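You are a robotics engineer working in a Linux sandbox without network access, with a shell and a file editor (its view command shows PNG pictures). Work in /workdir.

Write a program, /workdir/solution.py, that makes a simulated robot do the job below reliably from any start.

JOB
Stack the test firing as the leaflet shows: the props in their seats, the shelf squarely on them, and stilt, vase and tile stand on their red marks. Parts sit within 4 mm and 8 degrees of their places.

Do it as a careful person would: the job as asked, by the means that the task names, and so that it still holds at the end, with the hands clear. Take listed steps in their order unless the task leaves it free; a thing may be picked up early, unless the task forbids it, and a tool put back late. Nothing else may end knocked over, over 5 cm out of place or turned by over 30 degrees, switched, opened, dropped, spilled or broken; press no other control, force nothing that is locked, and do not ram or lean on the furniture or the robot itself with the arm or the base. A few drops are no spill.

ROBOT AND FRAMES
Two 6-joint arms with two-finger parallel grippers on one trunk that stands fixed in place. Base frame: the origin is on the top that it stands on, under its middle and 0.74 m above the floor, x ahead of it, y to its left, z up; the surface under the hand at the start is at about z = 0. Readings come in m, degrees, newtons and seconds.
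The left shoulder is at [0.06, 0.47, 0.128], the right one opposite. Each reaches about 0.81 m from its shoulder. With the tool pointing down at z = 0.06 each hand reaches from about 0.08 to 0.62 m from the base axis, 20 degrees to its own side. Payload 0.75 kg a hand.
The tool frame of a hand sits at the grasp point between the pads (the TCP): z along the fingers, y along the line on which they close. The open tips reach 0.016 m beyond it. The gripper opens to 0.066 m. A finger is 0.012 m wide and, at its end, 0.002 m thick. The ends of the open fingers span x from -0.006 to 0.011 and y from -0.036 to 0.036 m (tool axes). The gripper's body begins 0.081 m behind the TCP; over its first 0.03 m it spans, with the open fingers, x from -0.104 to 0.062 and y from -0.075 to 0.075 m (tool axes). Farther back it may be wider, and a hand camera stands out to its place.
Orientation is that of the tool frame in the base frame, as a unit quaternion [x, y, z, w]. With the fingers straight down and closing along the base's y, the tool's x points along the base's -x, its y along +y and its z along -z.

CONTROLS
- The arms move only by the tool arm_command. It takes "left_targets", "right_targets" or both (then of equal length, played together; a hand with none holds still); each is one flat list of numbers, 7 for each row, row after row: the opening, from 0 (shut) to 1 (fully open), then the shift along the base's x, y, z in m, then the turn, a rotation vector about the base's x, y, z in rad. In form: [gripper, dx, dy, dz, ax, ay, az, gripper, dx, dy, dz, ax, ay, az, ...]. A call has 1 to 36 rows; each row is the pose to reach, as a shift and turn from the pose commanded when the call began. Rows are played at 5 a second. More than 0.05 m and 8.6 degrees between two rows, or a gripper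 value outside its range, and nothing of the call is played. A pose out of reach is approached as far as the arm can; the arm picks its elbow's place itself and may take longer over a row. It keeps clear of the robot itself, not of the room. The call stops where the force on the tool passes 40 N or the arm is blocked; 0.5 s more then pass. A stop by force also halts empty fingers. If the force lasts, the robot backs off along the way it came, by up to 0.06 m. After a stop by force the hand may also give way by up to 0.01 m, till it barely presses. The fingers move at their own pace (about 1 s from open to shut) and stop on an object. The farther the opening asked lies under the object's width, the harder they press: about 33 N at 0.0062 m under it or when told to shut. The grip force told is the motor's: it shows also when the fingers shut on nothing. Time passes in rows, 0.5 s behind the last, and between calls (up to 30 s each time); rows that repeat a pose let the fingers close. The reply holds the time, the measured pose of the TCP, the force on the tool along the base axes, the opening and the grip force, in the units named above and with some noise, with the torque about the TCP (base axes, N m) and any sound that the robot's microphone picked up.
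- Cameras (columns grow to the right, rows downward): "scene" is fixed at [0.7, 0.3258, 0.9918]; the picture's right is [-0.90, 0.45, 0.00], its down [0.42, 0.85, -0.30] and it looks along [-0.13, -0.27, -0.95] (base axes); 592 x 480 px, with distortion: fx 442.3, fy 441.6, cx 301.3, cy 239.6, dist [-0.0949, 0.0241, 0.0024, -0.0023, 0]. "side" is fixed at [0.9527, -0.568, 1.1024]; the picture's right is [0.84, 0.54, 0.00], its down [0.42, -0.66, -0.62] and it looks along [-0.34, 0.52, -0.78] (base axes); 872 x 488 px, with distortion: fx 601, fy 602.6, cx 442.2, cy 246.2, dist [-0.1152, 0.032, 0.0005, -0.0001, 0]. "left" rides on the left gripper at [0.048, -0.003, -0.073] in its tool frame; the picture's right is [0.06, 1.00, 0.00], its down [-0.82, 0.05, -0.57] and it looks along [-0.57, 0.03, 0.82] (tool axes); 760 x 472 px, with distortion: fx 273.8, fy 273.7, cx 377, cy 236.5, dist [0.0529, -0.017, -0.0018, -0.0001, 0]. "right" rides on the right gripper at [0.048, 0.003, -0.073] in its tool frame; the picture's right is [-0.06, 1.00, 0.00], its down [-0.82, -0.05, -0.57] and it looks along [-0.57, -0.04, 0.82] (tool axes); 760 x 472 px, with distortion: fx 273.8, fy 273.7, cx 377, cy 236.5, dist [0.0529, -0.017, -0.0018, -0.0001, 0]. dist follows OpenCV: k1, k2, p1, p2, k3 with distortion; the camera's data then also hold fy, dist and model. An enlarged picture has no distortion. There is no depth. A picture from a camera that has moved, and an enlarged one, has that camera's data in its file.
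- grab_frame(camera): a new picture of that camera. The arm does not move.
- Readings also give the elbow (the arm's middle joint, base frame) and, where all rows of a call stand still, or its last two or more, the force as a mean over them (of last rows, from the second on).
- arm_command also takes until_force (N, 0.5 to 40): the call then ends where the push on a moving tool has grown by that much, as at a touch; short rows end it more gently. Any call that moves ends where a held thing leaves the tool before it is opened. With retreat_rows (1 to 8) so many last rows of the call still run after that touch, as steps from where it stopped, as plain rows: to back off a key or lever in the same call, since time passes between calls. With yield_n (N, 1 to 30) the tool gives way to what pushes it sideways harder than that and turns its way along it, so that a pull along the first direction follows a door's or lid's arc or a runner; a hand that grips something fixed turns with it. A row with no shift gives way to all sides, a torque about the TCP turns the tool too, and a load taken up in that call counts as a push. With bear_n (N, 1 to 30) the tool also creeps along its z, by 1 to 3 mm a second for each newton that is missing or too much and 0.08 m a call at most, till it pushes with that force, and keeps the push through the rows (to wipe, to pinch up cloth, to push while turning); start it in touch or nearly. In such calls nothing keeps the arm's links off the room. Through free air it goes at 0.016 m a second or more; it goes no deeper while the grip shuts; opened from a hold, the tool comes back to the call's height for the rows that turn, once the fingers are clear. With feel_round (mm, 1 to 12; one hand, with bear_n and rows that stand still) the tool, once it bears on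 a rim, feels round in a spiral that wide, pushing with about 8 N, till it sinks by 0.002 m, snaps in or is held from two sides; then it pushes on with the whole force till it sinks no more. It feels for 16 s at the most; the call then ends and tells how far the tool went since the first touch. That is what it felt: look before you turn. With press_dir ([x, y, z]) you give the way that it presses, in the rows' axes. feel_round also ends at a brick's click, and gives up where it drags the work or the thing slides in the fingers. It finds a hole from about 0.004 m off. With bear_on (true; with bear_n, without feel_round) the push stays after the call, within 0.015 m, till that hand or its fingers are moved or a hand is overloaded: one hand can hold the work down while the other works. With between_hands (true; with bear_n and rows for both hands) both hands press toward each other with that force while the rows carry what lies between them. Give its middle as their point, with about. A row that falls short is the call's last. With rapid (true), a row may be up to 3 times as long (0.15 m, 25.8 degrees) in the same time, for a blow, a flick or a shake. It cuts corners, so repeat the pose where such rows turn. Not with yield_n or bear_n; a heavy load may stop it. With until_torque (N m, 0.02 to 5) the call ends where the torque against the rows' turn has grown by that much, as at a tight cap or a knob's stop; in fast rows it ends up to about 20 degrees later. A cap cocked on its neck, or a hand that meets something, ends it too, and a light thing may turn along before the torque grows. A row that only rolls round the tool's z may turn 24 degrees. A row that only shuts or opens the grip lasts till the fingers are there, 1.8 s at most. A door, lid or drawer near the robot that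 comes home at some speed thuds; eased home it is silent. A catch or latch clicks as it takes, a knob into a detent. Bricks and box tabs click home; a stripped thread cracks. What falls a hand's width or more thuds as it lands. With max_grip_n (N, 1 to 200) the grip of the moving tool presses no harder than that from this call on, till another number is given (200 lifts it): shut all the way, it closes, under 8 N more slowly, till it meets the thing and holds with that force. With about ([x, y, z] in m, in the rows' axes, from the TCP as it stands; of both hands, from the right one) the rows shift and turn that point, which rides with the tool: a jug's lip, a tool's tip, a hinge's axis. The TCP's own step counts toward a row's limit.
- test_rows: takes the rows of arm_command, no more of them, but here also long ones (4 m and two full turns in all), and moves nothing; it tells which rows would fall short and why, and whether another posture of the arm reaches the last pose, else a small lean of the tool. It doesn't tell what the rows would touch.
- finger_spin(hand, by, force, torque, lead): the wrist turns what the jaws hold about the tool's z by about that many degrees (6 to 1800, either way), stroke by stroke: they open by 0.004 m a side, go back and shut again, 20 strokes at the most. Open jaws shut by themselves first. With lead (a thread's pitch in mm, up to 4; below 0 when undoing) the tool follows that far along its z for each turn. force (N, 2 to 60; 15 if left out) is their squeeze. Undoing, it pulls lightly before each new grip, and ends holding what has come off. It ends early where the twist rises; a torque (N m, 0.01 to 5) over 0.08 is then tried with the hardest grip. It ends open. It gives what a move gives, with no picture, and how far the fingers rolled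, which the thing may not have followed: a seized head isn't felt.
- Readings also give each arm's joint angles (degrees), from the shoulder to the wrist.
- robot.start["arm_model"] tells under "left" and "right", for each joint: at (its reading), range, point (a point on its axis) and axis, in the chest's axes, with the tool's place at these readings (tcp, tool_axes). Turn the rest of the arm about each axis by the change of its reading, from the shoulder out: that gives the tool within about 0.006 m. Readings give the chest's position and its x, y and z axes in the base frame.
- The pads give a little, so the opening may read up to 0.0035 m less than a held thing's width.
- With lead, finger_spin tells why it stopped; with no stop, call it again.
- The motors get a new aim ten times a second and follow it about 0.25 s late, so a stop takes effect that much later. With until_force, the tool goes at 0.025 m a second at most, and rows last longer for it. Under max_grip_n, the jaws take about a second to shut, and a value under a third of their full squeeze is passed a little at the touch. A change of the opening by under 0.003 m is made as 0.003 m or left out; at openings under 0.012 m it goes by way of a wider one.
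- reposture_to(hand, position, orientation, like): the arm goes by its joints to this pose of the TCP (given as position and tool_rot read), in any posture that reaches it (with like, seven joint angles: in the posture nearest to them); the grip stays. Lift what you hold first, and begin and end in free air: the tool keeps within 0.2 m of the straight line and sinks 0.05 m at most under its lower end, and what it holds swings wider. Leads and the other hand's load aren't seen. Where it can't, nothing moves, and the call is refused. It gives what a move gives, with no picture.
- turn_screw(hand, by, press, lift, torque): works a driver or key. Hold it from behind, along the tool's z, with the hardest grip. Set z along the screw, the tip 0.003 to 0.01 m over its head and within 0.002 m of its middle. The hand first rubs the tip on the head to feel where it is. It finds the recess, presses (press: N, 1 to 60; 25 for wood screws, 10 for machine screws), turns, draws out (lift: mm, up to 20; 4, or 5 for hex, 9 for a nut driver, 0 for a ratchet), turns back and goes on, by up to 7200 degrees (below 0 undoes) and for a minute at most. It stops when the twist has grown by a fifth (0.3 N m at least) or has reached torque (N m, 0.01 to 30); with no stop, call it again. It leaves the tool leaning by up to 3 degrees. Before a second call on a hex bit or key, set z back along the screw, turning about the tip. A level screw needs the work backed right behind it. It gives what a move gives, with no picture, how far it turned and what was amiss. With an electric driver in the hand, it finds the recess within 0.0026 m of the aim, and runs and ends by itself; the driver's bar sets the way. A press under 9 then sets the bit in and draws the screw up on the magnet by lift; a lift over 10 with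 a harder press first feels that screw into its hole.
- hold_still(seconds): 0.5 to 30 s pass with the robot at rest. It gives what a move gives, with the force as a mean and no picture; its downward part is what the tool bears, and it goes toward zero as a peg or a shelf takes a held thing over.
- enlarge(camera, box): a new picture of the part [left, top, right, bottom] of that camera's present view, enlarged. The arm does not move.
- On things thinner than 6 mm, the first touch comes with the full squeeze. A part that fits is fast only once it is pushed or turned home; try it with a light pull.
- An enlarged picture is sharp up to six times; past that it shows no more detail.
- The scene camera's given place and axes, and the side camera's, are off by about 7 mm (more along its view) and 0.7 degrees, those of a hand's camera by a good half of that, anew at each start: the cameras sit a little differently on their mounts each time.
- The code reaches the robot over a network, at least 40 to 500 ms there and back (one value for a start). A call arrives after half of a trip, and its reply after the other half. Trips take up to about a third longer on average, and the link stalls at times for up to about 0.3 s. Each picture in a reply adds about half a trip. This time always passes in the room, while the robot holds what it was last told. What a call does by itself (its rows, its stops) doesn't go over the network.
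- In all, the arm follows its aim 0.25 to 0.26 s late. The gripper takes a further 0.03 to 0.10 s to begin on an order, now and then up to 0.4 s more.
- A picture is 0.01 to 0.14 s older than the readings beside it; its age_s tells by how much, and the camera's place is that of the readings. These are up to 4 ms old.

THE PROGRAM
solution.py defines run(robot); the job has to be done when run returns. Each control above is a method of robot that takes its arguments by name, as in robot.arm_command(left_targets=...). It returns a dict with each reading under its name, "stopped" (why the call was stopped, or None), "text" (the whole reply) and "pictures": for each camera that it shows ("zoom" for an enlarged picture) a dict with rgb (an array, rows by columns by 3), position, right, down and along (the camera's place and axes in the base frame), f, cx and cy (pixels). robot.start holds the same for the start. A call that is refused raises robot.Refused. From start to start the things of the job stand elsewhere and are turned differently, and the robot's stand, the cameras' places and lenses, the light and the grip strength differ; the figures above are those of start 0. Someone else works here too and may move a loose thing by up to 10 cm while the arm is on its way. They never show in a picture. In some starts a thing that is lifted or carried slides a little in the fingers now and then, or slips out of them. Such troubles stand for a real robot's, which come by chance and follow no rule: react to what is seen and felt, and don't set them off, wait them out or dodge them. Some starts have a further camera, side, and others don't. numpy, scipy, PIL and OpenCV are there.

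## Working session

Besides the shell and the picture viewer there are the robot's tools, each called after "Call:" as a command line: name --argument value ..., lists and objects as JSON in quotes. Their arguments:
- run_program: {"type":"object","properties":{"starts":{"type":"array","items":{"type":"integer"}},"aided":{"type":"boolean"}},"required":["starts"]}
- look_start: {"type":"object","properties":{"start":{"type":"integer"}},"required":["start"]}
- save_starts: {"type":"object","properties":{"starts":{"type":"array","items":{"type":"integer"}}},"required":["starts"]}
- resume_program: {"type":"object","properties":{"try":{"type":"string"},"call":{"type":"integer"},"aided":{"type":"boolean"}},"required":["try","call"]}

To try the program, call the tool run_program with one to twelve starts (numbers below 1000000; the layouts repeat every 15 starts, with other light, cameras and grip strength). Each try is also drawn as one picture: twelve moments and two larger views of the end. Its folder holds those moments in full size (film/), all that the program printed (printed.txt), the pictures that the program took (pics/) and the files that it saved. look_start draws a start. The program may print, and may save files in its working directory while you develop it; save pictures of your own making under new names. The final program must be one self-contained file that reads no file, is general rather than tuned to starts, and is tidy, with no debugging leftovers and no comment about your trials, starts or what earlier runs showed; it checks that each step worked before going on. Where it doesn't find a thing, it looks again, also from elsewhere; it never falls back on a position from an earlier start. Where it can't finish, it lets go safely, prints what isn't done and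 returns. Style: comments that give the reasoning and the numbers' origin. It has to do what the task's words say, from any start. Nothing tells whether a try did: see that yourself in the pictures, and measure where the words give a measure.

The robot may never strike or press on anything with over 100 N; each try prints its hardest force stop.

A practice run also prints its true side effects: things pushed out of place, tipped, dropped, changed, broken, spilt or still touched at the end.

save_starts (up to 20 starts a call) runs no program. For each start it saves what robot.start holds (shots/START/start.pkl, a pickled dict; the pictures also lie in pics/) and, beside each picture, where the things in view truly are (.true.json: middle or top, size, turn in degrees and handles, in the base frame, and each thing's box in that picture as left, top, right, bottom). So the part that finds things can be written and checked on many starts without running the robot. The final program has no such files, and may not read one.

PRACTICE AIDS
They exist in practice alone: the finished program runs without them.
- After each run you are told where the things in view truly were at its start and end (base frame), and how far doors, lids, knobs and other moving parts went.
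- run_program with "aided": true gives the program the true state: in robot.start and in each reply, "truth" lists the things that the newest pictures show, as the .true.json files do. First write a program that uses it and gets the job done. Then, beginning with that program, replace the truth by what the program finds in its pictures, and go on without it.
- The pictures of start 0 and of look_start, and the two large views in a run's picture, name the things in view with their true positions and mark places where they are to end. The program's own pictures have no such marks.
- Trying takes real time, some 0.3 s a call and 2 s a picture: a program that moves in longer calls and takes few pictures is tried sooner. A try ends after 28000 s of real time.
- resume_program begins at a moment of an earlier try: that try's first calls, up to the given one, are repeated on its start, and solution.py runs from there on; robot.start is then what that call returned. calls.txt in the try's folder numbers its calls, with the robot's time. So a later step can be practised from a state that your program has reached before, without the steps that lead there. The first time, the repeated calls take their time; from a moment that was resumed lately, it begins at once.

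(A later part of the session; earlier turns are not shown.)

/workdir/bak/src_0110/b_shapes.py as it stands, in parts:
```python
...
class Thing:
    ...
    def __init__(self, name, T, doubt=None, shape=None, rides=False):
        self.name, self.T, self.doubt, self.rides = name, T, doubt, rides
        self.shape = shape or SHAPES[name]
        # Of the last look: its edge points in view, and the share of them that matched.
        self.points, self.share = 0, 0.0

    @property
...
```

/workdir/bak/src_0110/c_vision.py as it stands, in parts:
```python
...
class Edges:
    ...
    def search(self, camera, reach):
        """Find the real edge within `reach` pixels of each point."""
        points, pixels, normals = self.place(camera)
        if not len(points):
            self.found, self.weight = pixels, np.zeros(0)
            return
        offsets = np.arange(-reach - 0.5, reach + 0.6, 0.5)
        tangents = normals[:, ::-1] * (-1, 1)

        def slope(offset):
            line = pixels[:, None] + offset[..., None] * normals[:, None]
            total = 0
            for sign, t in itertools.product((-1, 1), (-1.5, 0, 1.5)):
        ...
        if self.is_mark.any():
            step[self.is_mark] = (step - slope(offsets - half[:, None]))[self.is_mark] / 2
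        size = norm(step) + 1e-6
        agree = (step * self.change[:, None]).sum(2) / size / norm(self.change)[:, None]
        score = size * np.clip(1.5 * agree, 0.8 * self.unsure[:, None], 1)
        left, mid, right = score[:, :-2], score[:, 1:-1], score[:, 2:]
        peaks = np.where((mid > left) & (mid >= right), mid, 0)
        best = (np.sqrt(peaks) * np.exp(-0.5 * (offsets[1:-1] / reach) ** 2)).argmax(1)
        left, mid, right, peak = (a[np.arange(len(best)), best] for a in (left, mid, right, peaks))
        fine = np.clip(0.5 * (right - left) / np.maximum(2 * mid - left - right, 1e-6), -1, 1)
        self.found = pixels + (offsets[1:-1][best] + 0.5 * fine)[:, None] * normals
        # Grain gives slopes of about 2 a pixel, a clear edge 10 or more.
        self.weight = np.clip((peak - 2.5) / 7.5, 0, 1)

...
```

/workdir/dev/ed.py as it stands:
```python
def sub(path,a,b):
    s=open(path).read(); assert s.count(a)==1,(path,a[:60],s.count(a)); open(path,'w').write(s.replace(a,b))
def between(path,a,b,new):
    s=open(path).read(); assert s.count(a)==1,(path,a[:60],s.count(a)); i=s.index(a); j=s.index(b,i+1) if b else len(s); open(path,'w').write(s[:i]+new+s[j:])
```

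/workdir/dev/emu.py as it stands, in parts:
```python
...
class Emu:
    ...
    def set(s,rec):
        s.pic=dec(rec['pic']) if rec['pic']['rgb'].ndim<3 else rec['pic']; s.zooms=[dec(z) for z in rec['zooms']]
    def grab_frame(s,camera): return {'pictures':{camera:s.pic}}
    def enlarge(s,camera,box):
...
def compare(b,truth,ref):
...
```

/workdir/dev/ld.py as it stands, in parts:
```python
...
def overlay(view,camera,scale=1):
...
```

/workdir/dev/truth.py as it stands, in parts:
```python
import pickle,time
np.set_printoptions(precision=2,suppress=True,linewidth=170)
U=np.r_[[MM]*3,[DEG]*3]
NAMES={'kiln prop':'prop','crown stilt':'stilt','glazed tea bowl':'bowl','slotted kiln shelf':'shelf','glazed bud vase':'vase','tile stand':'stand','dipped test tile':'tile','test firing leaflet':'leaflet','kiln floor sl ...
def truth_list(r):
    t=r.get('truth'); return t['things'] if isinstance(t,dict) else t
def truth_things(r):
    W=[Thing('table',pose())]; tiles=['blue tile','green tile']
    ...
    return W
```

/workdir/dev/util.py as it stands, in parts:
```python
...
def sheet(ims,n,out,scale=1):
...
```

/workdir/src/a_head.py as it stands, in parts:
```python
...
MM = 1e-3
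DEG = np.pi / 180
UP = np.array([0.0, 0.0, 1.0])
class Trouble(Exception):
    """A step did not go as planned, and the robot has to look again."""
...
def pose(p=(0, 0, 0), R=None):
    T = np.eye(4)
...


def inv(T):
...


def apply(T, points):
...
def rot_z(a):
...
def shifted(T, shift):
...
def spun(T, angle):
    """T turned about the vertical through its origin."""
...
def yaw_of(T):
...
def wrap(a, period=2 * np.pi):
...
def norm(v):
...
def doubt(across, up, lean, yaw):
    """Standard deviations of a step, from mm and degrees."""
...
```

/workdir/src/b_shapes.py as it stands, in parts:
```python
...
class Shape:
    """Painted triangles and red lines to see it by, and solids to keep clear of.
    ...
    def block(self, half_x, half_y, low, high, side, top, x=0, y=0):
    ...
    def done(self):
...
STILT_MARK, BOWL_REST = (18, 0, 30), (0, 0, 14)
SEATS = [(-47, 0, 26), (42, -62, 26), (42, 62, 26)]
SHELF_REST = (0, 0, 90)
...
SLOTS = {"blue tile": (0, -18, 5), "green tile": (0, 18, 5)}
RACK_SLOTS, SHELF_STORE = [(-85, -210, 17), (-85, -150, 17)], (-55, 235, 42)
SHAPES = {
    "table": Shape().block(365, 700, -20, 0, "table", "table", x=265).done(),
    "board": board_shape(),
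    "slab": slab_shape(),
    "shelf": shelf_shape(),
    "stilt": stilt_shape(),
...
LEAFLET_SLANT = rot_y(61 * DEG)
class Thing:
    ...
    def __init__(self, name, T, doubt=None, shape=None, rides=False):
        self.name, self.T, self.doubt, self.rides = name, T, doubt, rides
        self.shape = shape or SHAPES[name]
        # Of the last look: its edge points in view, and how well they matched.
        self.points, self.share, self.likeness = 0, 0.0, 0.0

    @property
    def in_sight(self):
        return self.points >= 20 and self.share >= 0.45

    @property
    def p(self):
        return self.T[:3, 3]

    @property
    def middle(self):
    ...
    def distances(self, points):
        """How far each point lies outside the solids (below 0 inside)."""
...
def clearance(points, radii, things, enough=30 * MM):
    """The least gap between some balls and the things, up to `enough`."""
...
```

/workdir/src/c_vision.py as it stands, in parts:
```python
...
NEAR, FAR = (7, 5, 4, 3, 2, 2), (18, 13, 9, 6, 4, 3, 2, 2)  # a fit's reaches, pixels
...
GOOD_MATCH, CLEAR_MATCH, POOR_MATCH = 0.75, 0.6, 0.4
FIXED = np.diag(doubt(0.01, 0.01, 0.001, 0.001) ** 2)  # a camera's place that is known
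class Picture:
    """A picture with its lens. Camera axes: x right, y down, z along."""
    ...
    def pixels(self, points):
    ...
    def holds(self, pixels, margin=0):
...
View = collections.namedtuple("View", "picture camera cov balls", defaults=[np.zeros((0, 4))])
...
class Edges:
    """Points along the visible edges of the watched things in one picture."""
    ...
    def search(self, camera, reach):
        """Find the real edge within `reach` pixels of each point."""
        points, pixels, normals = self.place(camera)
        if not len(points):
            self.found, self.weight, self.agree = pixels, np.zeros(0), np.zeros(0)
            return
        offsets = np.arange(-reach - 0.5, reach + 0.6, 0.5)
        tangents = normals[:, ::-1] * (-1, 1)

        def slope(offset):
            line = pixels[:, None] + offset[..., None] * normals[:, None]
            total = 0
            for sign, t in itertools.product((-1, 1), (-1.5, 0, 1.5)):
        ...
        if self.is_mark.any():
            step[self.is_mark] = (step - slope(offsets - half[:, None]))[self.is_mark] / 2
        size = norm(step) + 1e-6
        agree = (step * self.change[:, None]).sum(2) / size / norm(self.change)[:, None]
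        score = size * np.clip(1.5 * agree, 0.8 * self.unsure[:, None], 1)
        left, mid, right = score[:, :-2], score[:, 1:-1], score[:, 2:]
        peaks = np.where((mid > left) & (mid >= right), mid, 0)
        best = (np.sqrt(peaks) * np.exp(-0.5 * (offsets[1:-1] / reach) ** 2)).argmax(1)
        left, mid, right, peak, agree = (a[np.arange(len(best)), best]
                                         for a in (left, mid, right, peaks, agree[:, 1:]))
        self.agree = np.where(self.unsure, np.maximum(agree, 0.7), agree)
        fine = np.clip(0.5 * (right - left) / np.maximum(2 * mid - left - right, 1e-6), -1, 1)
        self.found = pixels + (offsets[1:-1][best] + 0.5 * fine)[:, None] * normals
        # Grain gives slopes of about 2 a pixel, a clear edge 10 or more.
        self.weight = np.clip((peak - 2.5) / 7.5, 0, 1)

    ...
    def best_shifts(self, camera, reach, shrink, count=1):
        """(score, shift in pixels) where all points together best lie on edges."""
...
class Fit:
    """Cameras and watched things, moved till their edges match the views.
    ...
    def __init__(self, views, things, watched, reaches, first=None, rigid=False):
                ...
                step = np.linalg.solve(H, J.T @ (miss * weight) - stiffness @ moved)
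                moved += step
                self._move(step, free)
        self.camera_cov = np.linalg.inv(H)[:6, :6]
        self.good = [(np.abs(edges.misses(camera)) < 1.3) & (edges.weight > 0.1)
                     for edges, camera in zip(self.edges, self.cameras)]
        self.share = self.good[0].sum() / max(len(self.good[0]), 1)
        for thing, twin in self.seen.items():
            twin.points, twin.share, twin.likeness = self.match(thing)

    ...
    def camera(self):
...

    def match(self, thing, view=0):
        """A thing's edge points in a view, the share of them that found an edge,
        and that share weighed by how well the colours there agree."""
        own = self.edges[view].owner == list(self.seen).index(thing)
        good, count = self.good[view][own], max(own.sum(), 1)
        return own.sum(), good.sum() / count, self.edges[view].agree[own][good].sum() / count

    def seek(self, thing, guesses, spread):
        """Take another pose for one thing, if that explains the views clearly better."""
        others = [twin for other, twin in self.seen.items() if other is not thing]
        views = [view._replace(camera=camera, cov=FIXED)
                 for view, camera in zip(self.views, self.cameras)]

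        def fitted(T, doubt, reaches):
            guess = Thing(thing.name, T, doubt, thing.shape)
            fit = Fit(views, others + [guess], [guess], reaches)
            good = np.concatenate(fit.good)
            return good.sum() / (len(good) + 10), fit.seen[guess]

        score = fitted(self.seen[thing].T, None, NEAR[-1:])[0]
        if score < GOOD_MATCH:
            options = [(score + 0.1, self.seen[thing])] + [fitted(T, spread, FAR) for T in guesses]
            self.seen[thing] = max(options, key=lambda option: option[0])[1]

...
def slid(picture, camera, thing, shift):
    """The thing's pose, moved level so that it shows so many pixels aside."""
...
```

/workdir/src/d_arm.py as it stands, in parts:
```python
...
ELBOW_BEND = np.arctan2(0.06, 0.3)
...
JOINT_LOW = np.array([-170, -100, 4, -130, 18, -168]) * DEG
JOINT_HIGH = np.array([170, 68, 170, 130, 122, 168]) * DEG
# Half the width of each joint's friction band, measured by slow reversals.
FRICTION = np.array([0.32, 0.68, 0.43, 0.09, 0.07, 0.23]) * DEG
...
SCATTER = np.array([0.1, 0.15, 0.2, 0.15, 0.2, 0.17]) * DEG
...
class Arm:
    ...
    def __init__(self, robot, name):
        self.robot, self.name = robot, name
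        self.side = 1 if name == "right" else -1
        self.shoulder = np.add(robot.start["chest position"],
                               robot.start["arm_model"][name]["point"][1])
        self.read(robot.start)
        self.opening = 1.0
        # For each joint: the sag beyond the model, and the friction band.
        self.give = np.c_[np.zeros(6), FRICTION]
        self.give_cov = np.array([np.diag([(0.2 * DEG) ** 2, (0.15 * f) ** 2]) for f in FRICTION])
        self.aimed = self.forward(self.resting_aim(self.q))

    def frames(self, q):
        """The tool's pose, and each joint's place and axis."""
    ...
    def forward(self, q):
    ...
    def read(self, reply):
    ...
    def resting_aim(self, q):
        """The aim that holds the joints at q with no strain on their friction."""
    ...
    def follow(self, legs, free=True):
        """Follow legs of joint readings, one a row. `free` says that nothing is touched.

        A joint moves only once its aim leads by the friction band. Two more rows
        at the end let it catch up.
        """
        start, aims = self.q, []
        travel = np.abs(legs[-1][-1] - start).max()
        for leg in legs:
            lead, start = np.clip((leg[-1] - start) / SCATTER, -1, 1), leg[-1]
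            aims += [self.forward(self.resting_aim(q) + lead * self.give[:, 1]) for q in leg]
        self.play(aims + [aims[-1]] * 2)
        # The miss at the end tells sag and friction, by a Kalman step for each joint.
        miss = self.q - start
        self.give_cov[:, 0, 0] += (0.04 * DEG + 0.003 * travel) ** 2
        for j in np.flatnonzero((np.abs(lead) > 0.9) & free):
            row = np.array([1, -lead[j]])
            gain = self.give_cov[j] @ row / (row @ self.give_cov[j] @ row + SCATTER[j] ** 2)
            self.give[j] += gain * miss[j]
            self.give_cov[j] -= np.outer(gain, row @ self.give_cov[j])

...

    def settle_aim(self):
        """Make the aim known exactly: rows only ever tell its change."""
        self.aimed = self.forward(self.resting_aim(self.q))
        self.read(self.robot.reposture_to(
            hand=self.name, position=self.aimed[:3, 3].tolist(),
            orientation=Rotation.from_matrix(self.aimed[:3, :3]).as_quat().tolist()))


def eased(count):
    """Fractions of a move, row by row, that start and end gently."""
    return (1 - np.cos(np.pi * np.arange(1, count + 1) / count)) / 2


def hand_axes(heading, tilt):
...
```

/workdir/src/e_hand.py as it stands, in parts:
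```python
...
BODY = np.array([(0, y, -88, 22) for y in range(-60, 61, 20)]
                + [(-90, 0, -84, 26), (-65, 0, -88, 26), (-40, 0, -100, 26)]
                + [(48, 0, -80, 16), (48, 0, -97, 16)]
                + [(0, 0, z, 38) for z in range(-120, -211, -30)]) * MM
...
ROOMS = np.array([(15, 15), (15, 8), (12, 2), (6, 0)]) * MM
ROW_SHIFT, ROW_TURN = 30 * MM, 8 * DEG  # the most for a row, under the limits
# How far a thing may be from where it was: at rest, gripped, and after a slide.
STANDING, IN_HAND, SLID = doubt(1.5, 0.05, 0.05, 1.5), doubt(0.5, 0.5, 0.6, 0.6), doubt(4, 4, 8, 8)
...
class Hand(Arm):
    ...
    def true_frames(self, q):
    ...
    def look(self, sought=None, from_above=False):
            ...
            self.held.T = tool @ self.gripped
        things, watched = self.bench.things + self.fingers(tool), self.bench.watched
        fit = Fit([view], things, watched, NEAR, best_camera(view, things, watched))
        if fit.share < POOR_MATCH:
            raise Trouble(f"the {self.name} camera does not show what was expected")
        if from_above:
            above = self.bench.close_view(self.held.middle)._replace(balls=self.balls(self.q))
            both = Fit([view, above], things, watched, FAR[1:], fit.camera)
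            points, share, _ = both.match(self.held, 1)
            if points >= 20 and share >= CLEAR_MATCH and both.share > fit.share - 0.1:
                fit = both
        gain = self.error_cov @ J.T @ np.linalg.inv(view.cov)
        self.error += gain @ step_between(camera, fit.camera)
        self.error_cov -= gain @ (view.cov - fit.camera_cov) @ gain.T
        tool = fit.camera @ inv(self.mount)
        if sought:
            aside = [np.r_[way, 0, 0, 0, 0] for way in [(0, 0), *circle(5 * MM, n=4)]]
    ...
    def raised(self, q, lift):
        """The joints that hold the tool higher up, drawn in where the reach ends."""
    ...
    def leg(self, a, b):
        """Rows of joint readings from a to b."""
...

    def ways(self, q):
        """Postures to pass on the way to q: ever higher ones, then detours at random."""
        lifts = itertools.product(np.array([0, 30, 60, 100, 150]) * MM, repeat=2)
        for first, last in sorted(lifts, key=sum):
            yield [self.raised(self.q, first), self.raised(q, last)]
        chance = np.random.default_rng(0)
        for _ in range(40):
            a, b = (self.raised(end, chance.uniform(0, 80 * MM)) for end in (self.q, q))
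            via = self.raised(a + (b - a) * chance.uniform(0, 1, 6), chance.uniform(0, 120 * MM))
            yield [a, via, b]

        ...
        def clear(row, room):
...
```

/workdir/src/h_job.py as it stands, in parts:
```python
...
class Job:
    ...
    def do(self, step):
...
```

```bash
cd /workdir; cat runs/030_start*/trace.txt runs/029_start*/trace.txt | grep -o 'LOW .*' | tr ' ' '\n' | grep ':' | awk -F: '{k=$1; n[k]++; if($2>=30 && $3<0.25) a[k]++} END{for(k in n) print k,n[k],a[k]+0}'; cat runs/030_start*/trace.txt | grep -c 'look#'; python - <<'E'
import pickle
for i in range(15):
    s=pickle.load(open(f'/workdir/shots/{i}/start.pkl','rb')); p=s['pictures']['scene']; print(i,[round(x,2) for x in p['position']],p['f'],'side' in s['pictures'],end=' | ')
E
grep -h -o 'LOW .*' runs/030_start[2-6]/trace.txt runs/030_start8/trace.txt | tr ' ' '\n' | grep -v -E 'leaflet|stilt|LOW' | awk -F: '$2>=30 && $3<0.3' | tr '\n' ' '
```

```text
stand 3 1
stilt 54 7
prop 2 0
vase 1 0
leaflet 326 209
slab 4 0
859
0 [np.float64(0.7), np.float64(0.33), np.float64(0.99)] 442.3 True | 1 [np.float64(0.69), np.float64(0.12), np.float64(1.03)] 421.8 True | 2 [np.float64(0.7), np.float64(0.22), np.float64(1.01)] 391.6 True | 3 [np.float64(0.7), np.float64(0.28), np.float64(1.01)] 409.3 True | 4 [np.float64(0.45), np.float64(0.07), np.float64(1.04)] 517.3 True | 5 [np.float64(0.71), np.float64(0.28), np.float64(1.01)] 446.3 True | 6 [np.float64(0.71), np.float64(0.27), np.float64(1.02)] 425.1 True | 7 [np.float64(0.78), np.float64(0.02), np.float64(1.0)] 492.3 True | 8 [np.float64(0.68), np.float64(-0.05), np.float64(1.02)] 396.0 True | 9 [np.float64(0.69), np.float64(0.1), np.float64(1.04)] 433.2 True | 10 [np.float64(0.75), np.float64(0.04), np.float64(1.01)] 437.4 True | 11 [np.float64(0.84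), np.float64(0.28), np.float64(1.33)] 582.4 True | 12 [np.float64(0.71), np.float64(0.12), np.float64(1.04)] 432.3 True | 13 [np.float64(0.71), np.float64(0.17), np.float64(1.01)] 395.7 True | 14 [np.float64(0.69), np.float64(0.26), np.float64(1.01)] 405.5 True | 
```

```bash
cd /workdir; cat > /tmp/e.py <<'E'
exec(open('/workdir/dev/ed.py').read())
V='/workdir/src/c_vision.py'; H='/workdir/src/e_hand.py'; A='/workdir/src/d_arm.py'; S='/workdir/src/b_shapes.py'; P='/workdir/src/f_plan.py'
sub(V,"self.found, self.weight, self.agree = pixels, np.zeros(0), np.zeros(0)","self.found, self.weight = pixels, np.zeros(0)")
sub(V,"""        left, mid, right, peak, agree = (a[np.arange(len(best)), best]
                                         for a in (left, mid, right, peaks, agree[:, 1:]))
        self.agree = np.where(self.unsure, np.maximum(agree, 0.7), agree)
""","""        left, mid, right, peak = (a[np.arange(len(best)), best] for a in (left, mid, right, peaks))
""")
sub(V,"twin.points, twin.share, twin.likeness = self.match(thing)","twin.points, twin.share = self.match(thing)")
between(V,"    def match(self, thing, view=0):","    def seek(",'''    def match(self, thing, view=0):
        """A thing's edge points in a view, and the share of them that found an edge."""
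        good = self.good[view][self.edges[view].owner == list(self.seen).index(thing)]
        return len(good), good.sum() / max(len(good), 1)

''')
sub(S,"""        # Of the last look: its edge points in view, and how well they matched.
        self.points, self.share, self.likeness = 0, 0.0, 0.0
""","""        # Of the last look: its edge points in view, and the share of them that matched.
        self.points, self.share = 0, 0.0
""")
sub(S,"""        return self.points >= 20 and self.share >= 0.45
""","""        return self.points >= 20 and self.share >= 0.45

    @property
    def gone(self):
        return self.points >= 30 and self.share < 0.25
""")
sub(H,"points, share, _ = both.match","points, share = both.match")
# arm guards
sub(A,"""# Half the width of each joint's""","""# Nearer to a straight elbow than this, the robot may not take an aim as given.
LEAST_ELBOW = ELBOW_BEND + 10 * DEG
# Half the width of each joint's""")
sub(A,"""        start, aims = self.q, []
""","""        ends = np.array([leg[-1] for leg in legs])
        beyond = np.maximum(JOINT_LOW - ends, ends - JOINT_HIGH).max()
        if ends[:, 2].min() < LEAST_ELBOW or beyond > 6 * DEG:
            raise Trouble(f"the {self.name} arm cannot reach so far")
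        start, aims = self.q, []
""")
sub(A,"""        # The miss at the end tells sag and friction, by a Kalman step for each joint.
        miss = self.q - start
""","""        if norm(self.told[:3, 3] - self.forward(start)[:3, 3]) > 18 * MM:
            self.settle_aim()
            raise Trouble(f"something held the {self.name} arm back")
        # The miss at the end tells sag and friction, by a Kalman step for each joint.
        # One of over three deviations is more likely a touch, and counts as three.
        miss = self.q - start
""")
sub(A,"""            gain = self.give_cov[j] @ row / (row @ self.give_cov[j] @ row + SCATTER[j] ** 2)
            self.give[j] += gain * miss[j]
""","""            spread = np.sqrt(row @ self.give_cov[j] @ row + SCATTER[j] ** 2)
            gain = self.give_cov[j] @ row / spread ** 2
            self.give[j] += gain * np.clip(miss[j], -3 * spread, 3 * spread)
""")
sub(A,"""                self.aimed = self.forward(self.resting_aim(self.q))
                self.give_cov[:, 0, 0] += (0.5 * DEG) ** 2
""","""                self.settle_aim()
""")
between(A,"    def settle_aim(self):","def eased(",'''    def settle_aim(self):
        """Make the aim known exactly, where the arm is: rows only tell its change."""
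        self.aimed = self.forward(self.resting_aim(self.q))
        self.give_cov[:, 0, 0] += (0.2 * DEG) ** 2
        try:
            self.read(self.robot.reposture_to(
                hand=self.name, position=self.aimed[:3, 3].tolist(),
                orientation=Rotation.from_matrix(self.aimed[:3, :3]).as_quat().tolist()))
        except self.robot.Refused:
            self.give_cov[:, 0, 0] += (1 * DEG) ** 2


''')
# travel high
sub(H,"""ROW_SHIFT, ROW_TURN =""","""# Someone may move a part unseen, so the fingers travel above the tallest one:
# the vase on the board, 82 mm high.
SAFE_HEIGHT = 95 * MM
ROW_SHIFT, ROW_TURN =""")
between(H,"    def ways(self, q):","        chance = np.random.default_rng(0)\n        for _ in range(40)",'''    def safe_lift(self, q):
        """How far the hand has to rise from a posture to pass over the board's parts."""
        points = np.r_[[(0, 0, 16 * MM)], BODY[:, :3]]
        if self.held:
            points = np.r_[points, apply(self.grasp, self.held.shape.points)]
        return max(SAFE_HEIGHT - apply(self.true_frames(q)[0], points)[:, 2].min(), 0)

    def ways(self, q):
        """Postures to pass on the way to q: at a safe height, at others, then detours."""
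        safe = np.array([self.safe_lift(self.q), self.safe_lift(q)])
        lifts = np.array(list(itertools.product([0, 30, 60, 100, 150], repeat=2))) * MM
        for first, last in [safe, *sorted(lifts, key=lambda pair: np.maximum(
                pair - safe, 5 * (safe - pair)).sum())]:
            yield [self.raised(self.q, first), self.raised(q, last)]
''')
E
python /tmp/e.py
cat > src/g_scene.py <<'E'
# ---------------------------------------------------------------------------
# The bench: where everything stands, found in the scene camera's pictures.
# ---------------------------------------------------------------------------
# Tall things come first, since they may hide a bit of the low ones.
PARTS = ["vase", "prop", "prop", "prop", "shelf", "bowl",
         "green tile", "blue tile", "stand", "stilt"]
# The height of each top that a part may stand on, and the slab's place on the board.
TOPS = {"board": 12, "slab": 30, "shelf": 10, "table": 0}
SLAB_PLACE = np.array([-20, 0, 12])
SCENE_DOUBT = doubt(7, 10, 0.7, 0.7)  # of the camera's given place, as the task tells
FOUND, ROUGHLY_FOUND = doubt(8, 0.05, 0.05, 12), doubt(30, 0.05, 0.05, 8)
# Enlarged views are this wide: one for finding parts, one for setting them.
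WIDE_VIEW, CLOSE_VIEW = 0.42, 0.22
# A part in plain view matches by 0.8 or more, anything else by under 0.7.
SURE_MATCH, FAIR_MATCH = 0.8, 0.68


def at(bearer, place):
    return bearer.T @ pose(np.array(place) * MM)


def shows(view, point):
    point = apply(inv(view.camera), point)
    return point[2] > 0 and view.picture.holds(view.picture.pixels(point), 4)


def cells(top, size):
    """Poses on a top, in a grid of about that size."""
    lines = [np.linspace(low, high, 2 * int(np.ceil((high - low) / size)) + 1)[1::2]
             for low, high in zip(top.shape.low[:2], top.shape.high[:2])]
    return [top.T @ pose((x, y, TOPS[top.name] * MM)) for x, y in itertools.product(*lines)]


def candidates(name, poses, ground, view_of, size, blur):
    """Where a shape's outline shows within a cell's size of the poses, the likeliest first."""
    found = []
    for T in poses:
        guess = Thing(name, T)
        view = view_of(guess.middle)
        if view:
            scale = view.picture.f[0] / norm(guess.middle - view.camera[:3, 3])
            shrink = int(np.clip(blur * scale, 1, 4))
            edges = Edges(view, view.camera, [ground, guess], [guess], 3 * shrink)
            found += [(score, slid(view.picture, view.camera, guess, shift)) for score, shift
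                      in edges.best_shifts(view.camera, 0.72 * size * scale, shrink, 2)]
    distinct = []
    for _, T in sorted(found, key=lambda pair: -pair[0])[:80]:
        if all(norm(T[:3, 3] - other[:3, 3]) > 6 * MM for other in distinct):
            distinct.append(T)
    return distinct


def has_its_glaze(tile, view):
    """The two tiles differ in nothing but the colour of their upper ends."""
    u, v = view.picture.pixels(apply(inv(view.camera) @ tile.T, (0, 0, 44 * MM))).astype(int)
    _, green, blue = view.picture.rgb[max(v - 1, 0):v + 3, max(u - 1, 0):u + 3].sum((0, 1))
    return (blue > green) == (tile.name == "blue tile")


class Bench:
    def __init__(self, robot):
        self.robot, self.things = robot, [Thing("table", pose())]
        self.camera, self.whole, self.zooms = None, None, []

    def named(self, *names):
        return [thing for thing in self.things if thing.name in names]

    def besides(self, thing):
        return [other for other in self.things if other is not thing]

    @property
    def watched(self):
        return self.things[1:]

    @property
    def missing(self):
        present = collections.Counter(thing.name for thing in self.things)
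        return list((collections.Counter(PARTS) - present).elements())

    def covered(self, thing):
        """Whether a standing part has another one right over it."""
        above = thing.middle + np.outer(np.arange(5, 80, 5) * MM, UP)
        others = [other for other in self.besides(thing) if not other.rides]
        return thing.name in PARTS and not thing.rides and clearance(above, 0, others, 0) < 0

    def sites(self, name):
        """Where a part may sit on or in something, rather than stand on a top."""
        places = {"prop": [("slab", seat) for seat in SEATS],
                  "bowl": [("stilt", BOWL_REST)],
                  "shelf": [("board", SHELF_STORE), ("slab", SHELF_REST)]}.get(name, [])
        if name in SLOTS:
            places = [("board", slot) for slot in RACK_SLOTS]
            places += [("stand", slot) for slot in SLOTS.values()]
        return [at(thing, place) for bearer, place in places for thing in self.named(bearer)]

    # -- Views --------------------------------------------------------------
    def whole_view(self, point):
        view = View(self.whole, self.camera, FIXED)
        return view if shows(view, point) else None

    def box_round(self, point, width):
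        point, size = apply(inv(self.camera), point), self.whole.size
        box = np.minimum(size / size[0] * width * self.whole.f[0] / point[2], size).astype(int)
        corner = np.clip(self.whole.pixels(point) - box / 2, 0, size - box).astype(int)
        return np.r_[corner, corner + box]

    def enlarged(self, box, cov):
        reply = self.robot.enlarge(camera="scene", box=box.tolist())
        return View(Picture(reply["pictures"]["zoom"]), self.camera, cov)

    def wide_view(self, point):
        """An enlarged view with the point well inside; one of this survey, if it will do."""
        if not self.whole_view(point):
            return None
        box = self.box_round(point, WIDE_VIEW)
        for other, view in self.zooms:
            if (np.abs(other - box)[:2] < 0.3 * (box[2:] - box[:2])).all():
                return view
        self.zooms.append((box, self.enlarged(box, FIXED)))
        return self.zooms[-1][1]

    def close_view(self, point):
        return self.enlarged(self.box_round(point, CLOSE_VIEW),
                             np.diag(doubt(0.5, 0.01, 0.001, 0.001) ** 2))

    # -- Finding ------------------------------------------------------------
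    def survey(self):
        """Check each thing at its place, and search for those that are not there."""
        self.whole = Picture(self.robot.grab_frame(camera="scene")["pictures"]["scene"])
        self.zooms = []
        if not self.named("slab"):
            self.find_kiln()
        self.find_leaflet()
        for part in [part for part in self.named(*PARTS) if not (part.rides or self.covered(part))]:
            self.things.remove(part)
            self.admit(self.best_of(part.name, [part.T], self.wide_view), CLEAR_MATCH)
        for name in self.missing:
            self.search(name, self.wide_view)

    def find_kiln(self):
        """Find the slab by its outline, and the board under it. Their known sizes
        then tell the camera's true height and slant."""
        self.camera, table = self.whole.told, self.things[0]
        view = View(self.whole, self.camera, FIXED)
        dark = Thing("board", pose(), shape=Shape().block(999, 999, 0, 12, "board", "board").done())
        poses = [spun(shifted(T, SLAB_PLACE[2] * MM * UP), yaw * DEG)
                 for T in cells(table, 0.25) for yaw in range(0, 180, 10)]
        found, fits = candidates("slab", poses, dark, self.whole_view, 0.25, 8 * MM), []
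        for T, yaw in itertools.product(found[:3], (0, np.pi)):
            slab = Thing("slab", spun(T, yaw), FOUND)
            slab = Fit([view], [dark, slab], [slab], FAR[2:]).seen[slab]
            board = Thing("board", at(slab, -SLAB_PLACE), FOUND)
            fits.append(Fit([view._replace(cov=np.diag(SCENE_DOUBT ** 2))],
                            [table, board, slab], [board, slab], FAR[2:]))
        fit = max(fits, key=lambda fit: fit.share, default=None)
        if not fit or fit.share < CLEAR_MATCH:
            raise Trouble("the board with the slab is not in sight")
        self.camera, (_, board, slab) = fit.camera, fit.seen.values()
        views = [self.wide_view(at(board, (0, y, 12))[:3, 3]) for y in (0, -220, 220)]
        fit = Fit([view for view in views if view], [table, board, slab], [board, slab], NEAR)
        self.things += [Thing(thing.name, fit.seen[thing].T) for thing in (board, slab)]

    def find_leaflet(self):
        """The leaflet is only in the arms' way. It faces the board, within 60 degrees."""
        def best_of(poses):
            return self.best_of("leaflet", poses, self.whole_view, ROUGHLY_FOUND)

        table, board = self.things[:2]
        before = self.named("leaflet")
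        self.things = [thing for thing in self.things if thing not in before]
        leaflet = best_of([thing.T for thing in before])
        if leaflet.share < SURE_MATCH:
            poses = [spun(T, yaw * DEG) @ pose(R=LEAFLET_SLANT) for T in cells(table, 0.12)
                     if board.distances(T[None, :3, 3]) > 0 for yaw in range(-60, 61, 6)]
            found = candidates("leaflet", poses, table, self.whole_view, 0.12, 10 * MM)
            leaflet = best_of(found[:5] + [thing.T for thing in before])
        self.things += [Thing("leaflet", leaflet.T)] if leaflet.share >= CLEAR_MATCH else before

    def best_of(self, name, poses, view_of, spread=FOUND):
        """The thing, fitted from the one of the poses that ends in the best match."""
        def vacant(thing):
            return clearance(thing.middle[None], 0, self.named(*PARTS)) > 0

        best = Thing(name, pose())
        for guess in (Thing(name, T, spread) for T in poses):
            view = vacant(guess) and view_of(guess.middle)
            if view and best.share < 0.9:
                twin = Fit([view], self.things + [guess], [guess], FAR[1:]).seen[guess]
                if (twin.in_sight and twin.share > best.share and vacant(twin)
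                        and (name not in SLOTS or has_its_glaze(twin, view))):
                    best = twin
        return best

    def admit(self, part, least):
        if part.share >= least:
            self.things.append(Thing(part.name, part.T, STANDING))

    def guesses(self, name, view_of):
        """Batches of poses for a part: its sites, then each top, squarely and askew."""
        yield [spun(T, yaw) for T in self.sites(name) for yaw in (0, np.pi)[:1 + (name == "shelf")]]
        askew = np.arange(15 * DEG, SHAPES[name].period - 1e-6, 15 * DEG)
        for top, yaws in itertools.product([top for kind in TOPS for top in self.named(kind)],
                                           ([0], askew)):
            poses = [spun(T, yaw) for T in cells(top, 0.1) for yaw in yaws]
            yield candidates(name, poses, top, view_of, 0.1, 1.5 * MM)[:8]

    def search(self, name, view_of):
        best = Thing(name, pose())
        for poses in self.guesses(name, view_of):
            best = max(best, self.best_of(name, poses, view_of), key=lambda part: part.share)
            if best.share >= SURE_MATCH:
                break
        self.admit(best, FAIR_MATCH)


E
cat > dev/t28.py <<'E'
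# all surveys of a run, in order, with the things found anew each time from the last survey's state
exec(open('/workdir/dev/ld.py').read()); exec(open('/workdir/dev/emu.py').read())
ref=pose((.435,.09,.012)); SH=[]
_a=Bench.admit
def adm(b,part,least): SH.append((part.name,part.share,least)); _a(b,part,least)
Bench.admit=adm
for run in sys.argv[1:]:
    S=pickle.load(open(f'/workdir/runs/{run}/scenes.pkl','rb')); e=Emu(S[0]); b=Bench(e)
    for k,rec in enumerate(S):
        e.set(rec); e.n=0; t0=time.process_time(); SH.clear()
        if k and not os.environ.get('BLIND'):
            M=b.named('slab')[0].T@inv(ref); b.things=[t for t in b.things if t.name not in PARTS]+[Thing(n,M@T,STANDING) for n,T in rec['things'] if n in PARTS]
        b.survey()
        print(run[4:],k,'cpu %.0f z%d'%(time.process_time()-t0,e.n),b.missing or '',compare(b,rec['truth'],ref),' '.join(f'{n}:{s:.2f}' for n,s,l in SH if s<0.8),flush=True)
E
python dev/t28.py 030_start{2,4} > /tmp/o1 & python dev/t28.py 030_start8 029_start14 > /tmp/o2; wait; cat /tmp/o1 /tmp/o2
```

```text
start2 0 cpu 8 z9   
start2 1 cpu 1 z5   
start2 2 cpu 1 z4   
start2 3 cpu 1 z4  stilt 4.4mm 0deg 
start2 4 cpu 4 z29 ['prop']  prop:0.48 prop:0.67
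start2 5 cpu 4 z29 ['prop']  prop:0.58 prop:0.67
start2 6 cpu 4 z29  prop 27.7mm -0deg prop:0.72 prop:0.57 prop:0.72
start2 7 cpu 0 z2   
start2 8 cpu 0 z2   
start2 9 cpu 0 z2   stand:0.76
start2 10 cpu 0 z2  green tile 1.6mm -0deg stand:0.62
start2 11 cpu 0 z1  stand 2.8mm 0deg stand:0.72
start4 0 cpu 4 z3   
start4 1 cpu 1 z6   
start4 2 cpu 1 z5  stilt 0.4mm 11deg 
start4 3 cpu 1 z5  stilt 0.4mm 11deg prop:0.67
start4 4 cpu 1 z5  stilt 0.4mm 11deg 
start4 5 cpu 1 z5  stilt 0.4mm 11deg prop:0.73
start4 6 cpu 1 z4  stilt 0.4mm 11deg prop:0.73 prop:0.76
start4 7 cpu 1 z3  stilt 0.4mm 11deg 
start4 8 cpu 0 z2  stilt 0.4mm 11deg vase:0.68
start4 9 cpu 0 z2  stilt 0.4mm 11deg stand:0.79 vase:0.74
start4 10 cpu 0 z2  stilt 0.4mm 11deg vase:0.71
start4 11 cpu 0 z1  stilt 0.4mm 11deg vase:0.70
start8 0 cpu 10 z9  leaf [-4.2  0.5  0.1] 
start8 1 cpu 1 z7  leaf [-4.1  0.6  0.1] stilt:0.75
start8 2 cpu 1 z6  leaf [-4.2  0.6  0.1] 
start8 3 cpu 1 z5  stilt 4.2mm -0deg | leaf [-4.2  0.6  0.1] 
start8 4 cpu 1 z5  leaf [-4.2  0.6  0.1] bowl:0.80 prop:0.79
start8 5 cpu 1 z5  leaf [-4.2  0.6  0.1] bowl:0.80
start8 6 cpu 1 z4  leaf [-4.2  0.6  0.1] prop:0.76 prop:0.68
start8 7 cpu 1 z3  leaf [-4.2  0.6  0.1] 
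start8 8 cpu 1 z2  leaf [-4.2  0.6  0.1] | vase 1.9mm 0deg vase:0.79
start8 9 cpu 1 z2  leaf [-4.2  0.6  0.1] | vase 1.9mm -0deg 
start8 10 cpu 0 z2  leaf [-4.2  0.6  0.1] | vase 1.9mm -0deg 
start8 11 cpu 0 z1  leaf [-4.2  0.6  0.1] | stand 2.6mm -1deg | vase 1.9mm -0deg stand:0.79
start14 0 cpu 7 z9  leaf [-2.1 -0.5  0.4] | vase 1.7mm -0deg 
start14 1 cpu 1 z8  leaf [-2.1 -0.5  0.4] | vase 1.7mm 0deg | prop 1.6mm -0deg bowl:0.00 stilt:0.75 stand:0.75
start14 2 cpu 1 z4  leaf [-2.1 -0.5  0.4] | vase 1.7mm 0deg | prop 1.6mm -0deg stand:0.75
start14 3 cpu 1 z4  leaf [-2.1 -0.6  0.4] | vase 1.7mm 0deg bowl:0.80 prop:0.72 stand:0.77
start14 4 cpu 4 z29 ['prop'] leaf [-2.1 -0.5  0.4] | vase 1.7mm 0deg prop:0.58 stand:0.75 prop:0.63
start14 5 cpu 1 z4  stilt 4.1mm -0deg | leaf [-2.1 -0.6  0.4] | vase 1.7mm -0deg bowl:0.79 prop:0.60 stand:0.76
start14 6 cpu 1 z3  leaf [-2.1 -0.6  0.4] | vase 1.7mm -0deg bowl:0.78 prop:0.62 stand:0.78
start14 7 cpu 0 z2  leaf [-2.  -0.6  0.4] | vase 1.7mm -0deg 
start14 8 cpu 0 z2  leaf [-2.1 -0.6  0.4] vase:0.79
start14 9 cpu 0 z2  leaf [-2.1 -0.6  0.4] | stand 1.7mm 0deg 
start14 10 cpu 0 z2  leaf [-2.1 -0.6  0.4] 
start14 11 cpu 21 z30 ['stand'] leaf [-2.1 -0.6  0.4] | green tile 194.8mm -1deg stand:0.55 green tile:0.59 vase:0.79 green tile:0.70 stand:0.57
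```

```bash
cd /workdir; cat > dev/t29.py <<'E'
# overlay of a joint fit on the slab region, things at their true places
exec(open('/workdir/dev/ld.py').read()); exec(open('/workdir/dev/emu.py').read())
ref=pose((.435,.09,.012)); ims=[]; B={}
def setup(run,k):
    S=pickle.load(open(f'/workdir/runs/{run}/scenes.pkl','rb'))
    if run not in B:
        e=Emu(S[0]); b=Bench(e); b.whole=Picture(e.pic); b.find_kiln(); B[run]=b
    b=B[run]; rec=S[k]; b.robot.set(rec); b.whole=Picture(b.robot.pic); b.zooms=[]
    M=b.named('slab')[0].T@inv(ref); b.things=b.things[:3]
    for n,T in rec['things']:
        if n not in PARTS: continue
        t=Thing(n,T,STANDING); ts=[x for x in rec['truth'] if NAMES[x['name']]==n.split()[-1] and norm(t.middle-x['centre'])<0.008]
        if ts: x=ts[0]; t.T=pose((*x['centre'][:2],T[2,3]),rot_z(yaw_of(T)+wrap((x['yaw']-90)*DEG-yaw_of(T),t.shape.period or 1e-9)))
        t.T=M@t.T; b.things.append(t)
    return b,rec
if __name__=='__main__':
  for arg in sys.argv[1:]:
    run,k=arg.split(':'); b,rec=setup(run,int(k)); c=b.named('slab')[0].p+(0,0,0.06)
    v=b.wide_view(c); f=Fit([v],b.things,b.named(*PARTS),NEAR)
    print(arg,' '.join(f'{t.name}:{f.seen[t].points}:{f.seen[t].share:.2f}:{norm(f.seen[t].p-t.p)/MM:.1f}' for t in b.named(*PARTS) if f.seen[t].points and norm(t.p-c)<0.13))
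    im=overlay(f.edges[0],f.camera,2); u,w=(v.picture.pixels(apply(inv(b.camera),c))*2).astype(int); ims.append(im[max(w-260,0):w+260,max(u-290,0):u+290])
  sheet(ims,2,'/workdir/v/a.png')
E
python dev/t29.py 030_start2:6 029_start14:6 030_start2:11 029_start14:11
```

```text
030_start2:6 bowl:97:0.82:0.8 prop:50:0.72:1.3 prop:44:0.86:0.4 prop:42:0.60:0.4
029_start14:6 bowl:97:0.79:0.5 prop:51:0.63:0.7 prop:42:0.81:0.1 prop:42:0.79:0.2
030_start2:11 shelf:307:0.94:0.9 blue tile:26:0.88:1.0 prop:8:1.00:0.7 stand:61:0.80:0.4 green tile:27:0.93:0.8 vase:70:0.89:0.4 prop:1:0.00:0.1
029_start14:11 shelf:327:0.86:0.9 blue tile:28:0.93:1.1 prop:7:0.71:0.4 stand:60:0.93:1.4 green tile:27:0.70:1.2 vase:69:0.81:1.1 prop:1:0.00:0.1
```

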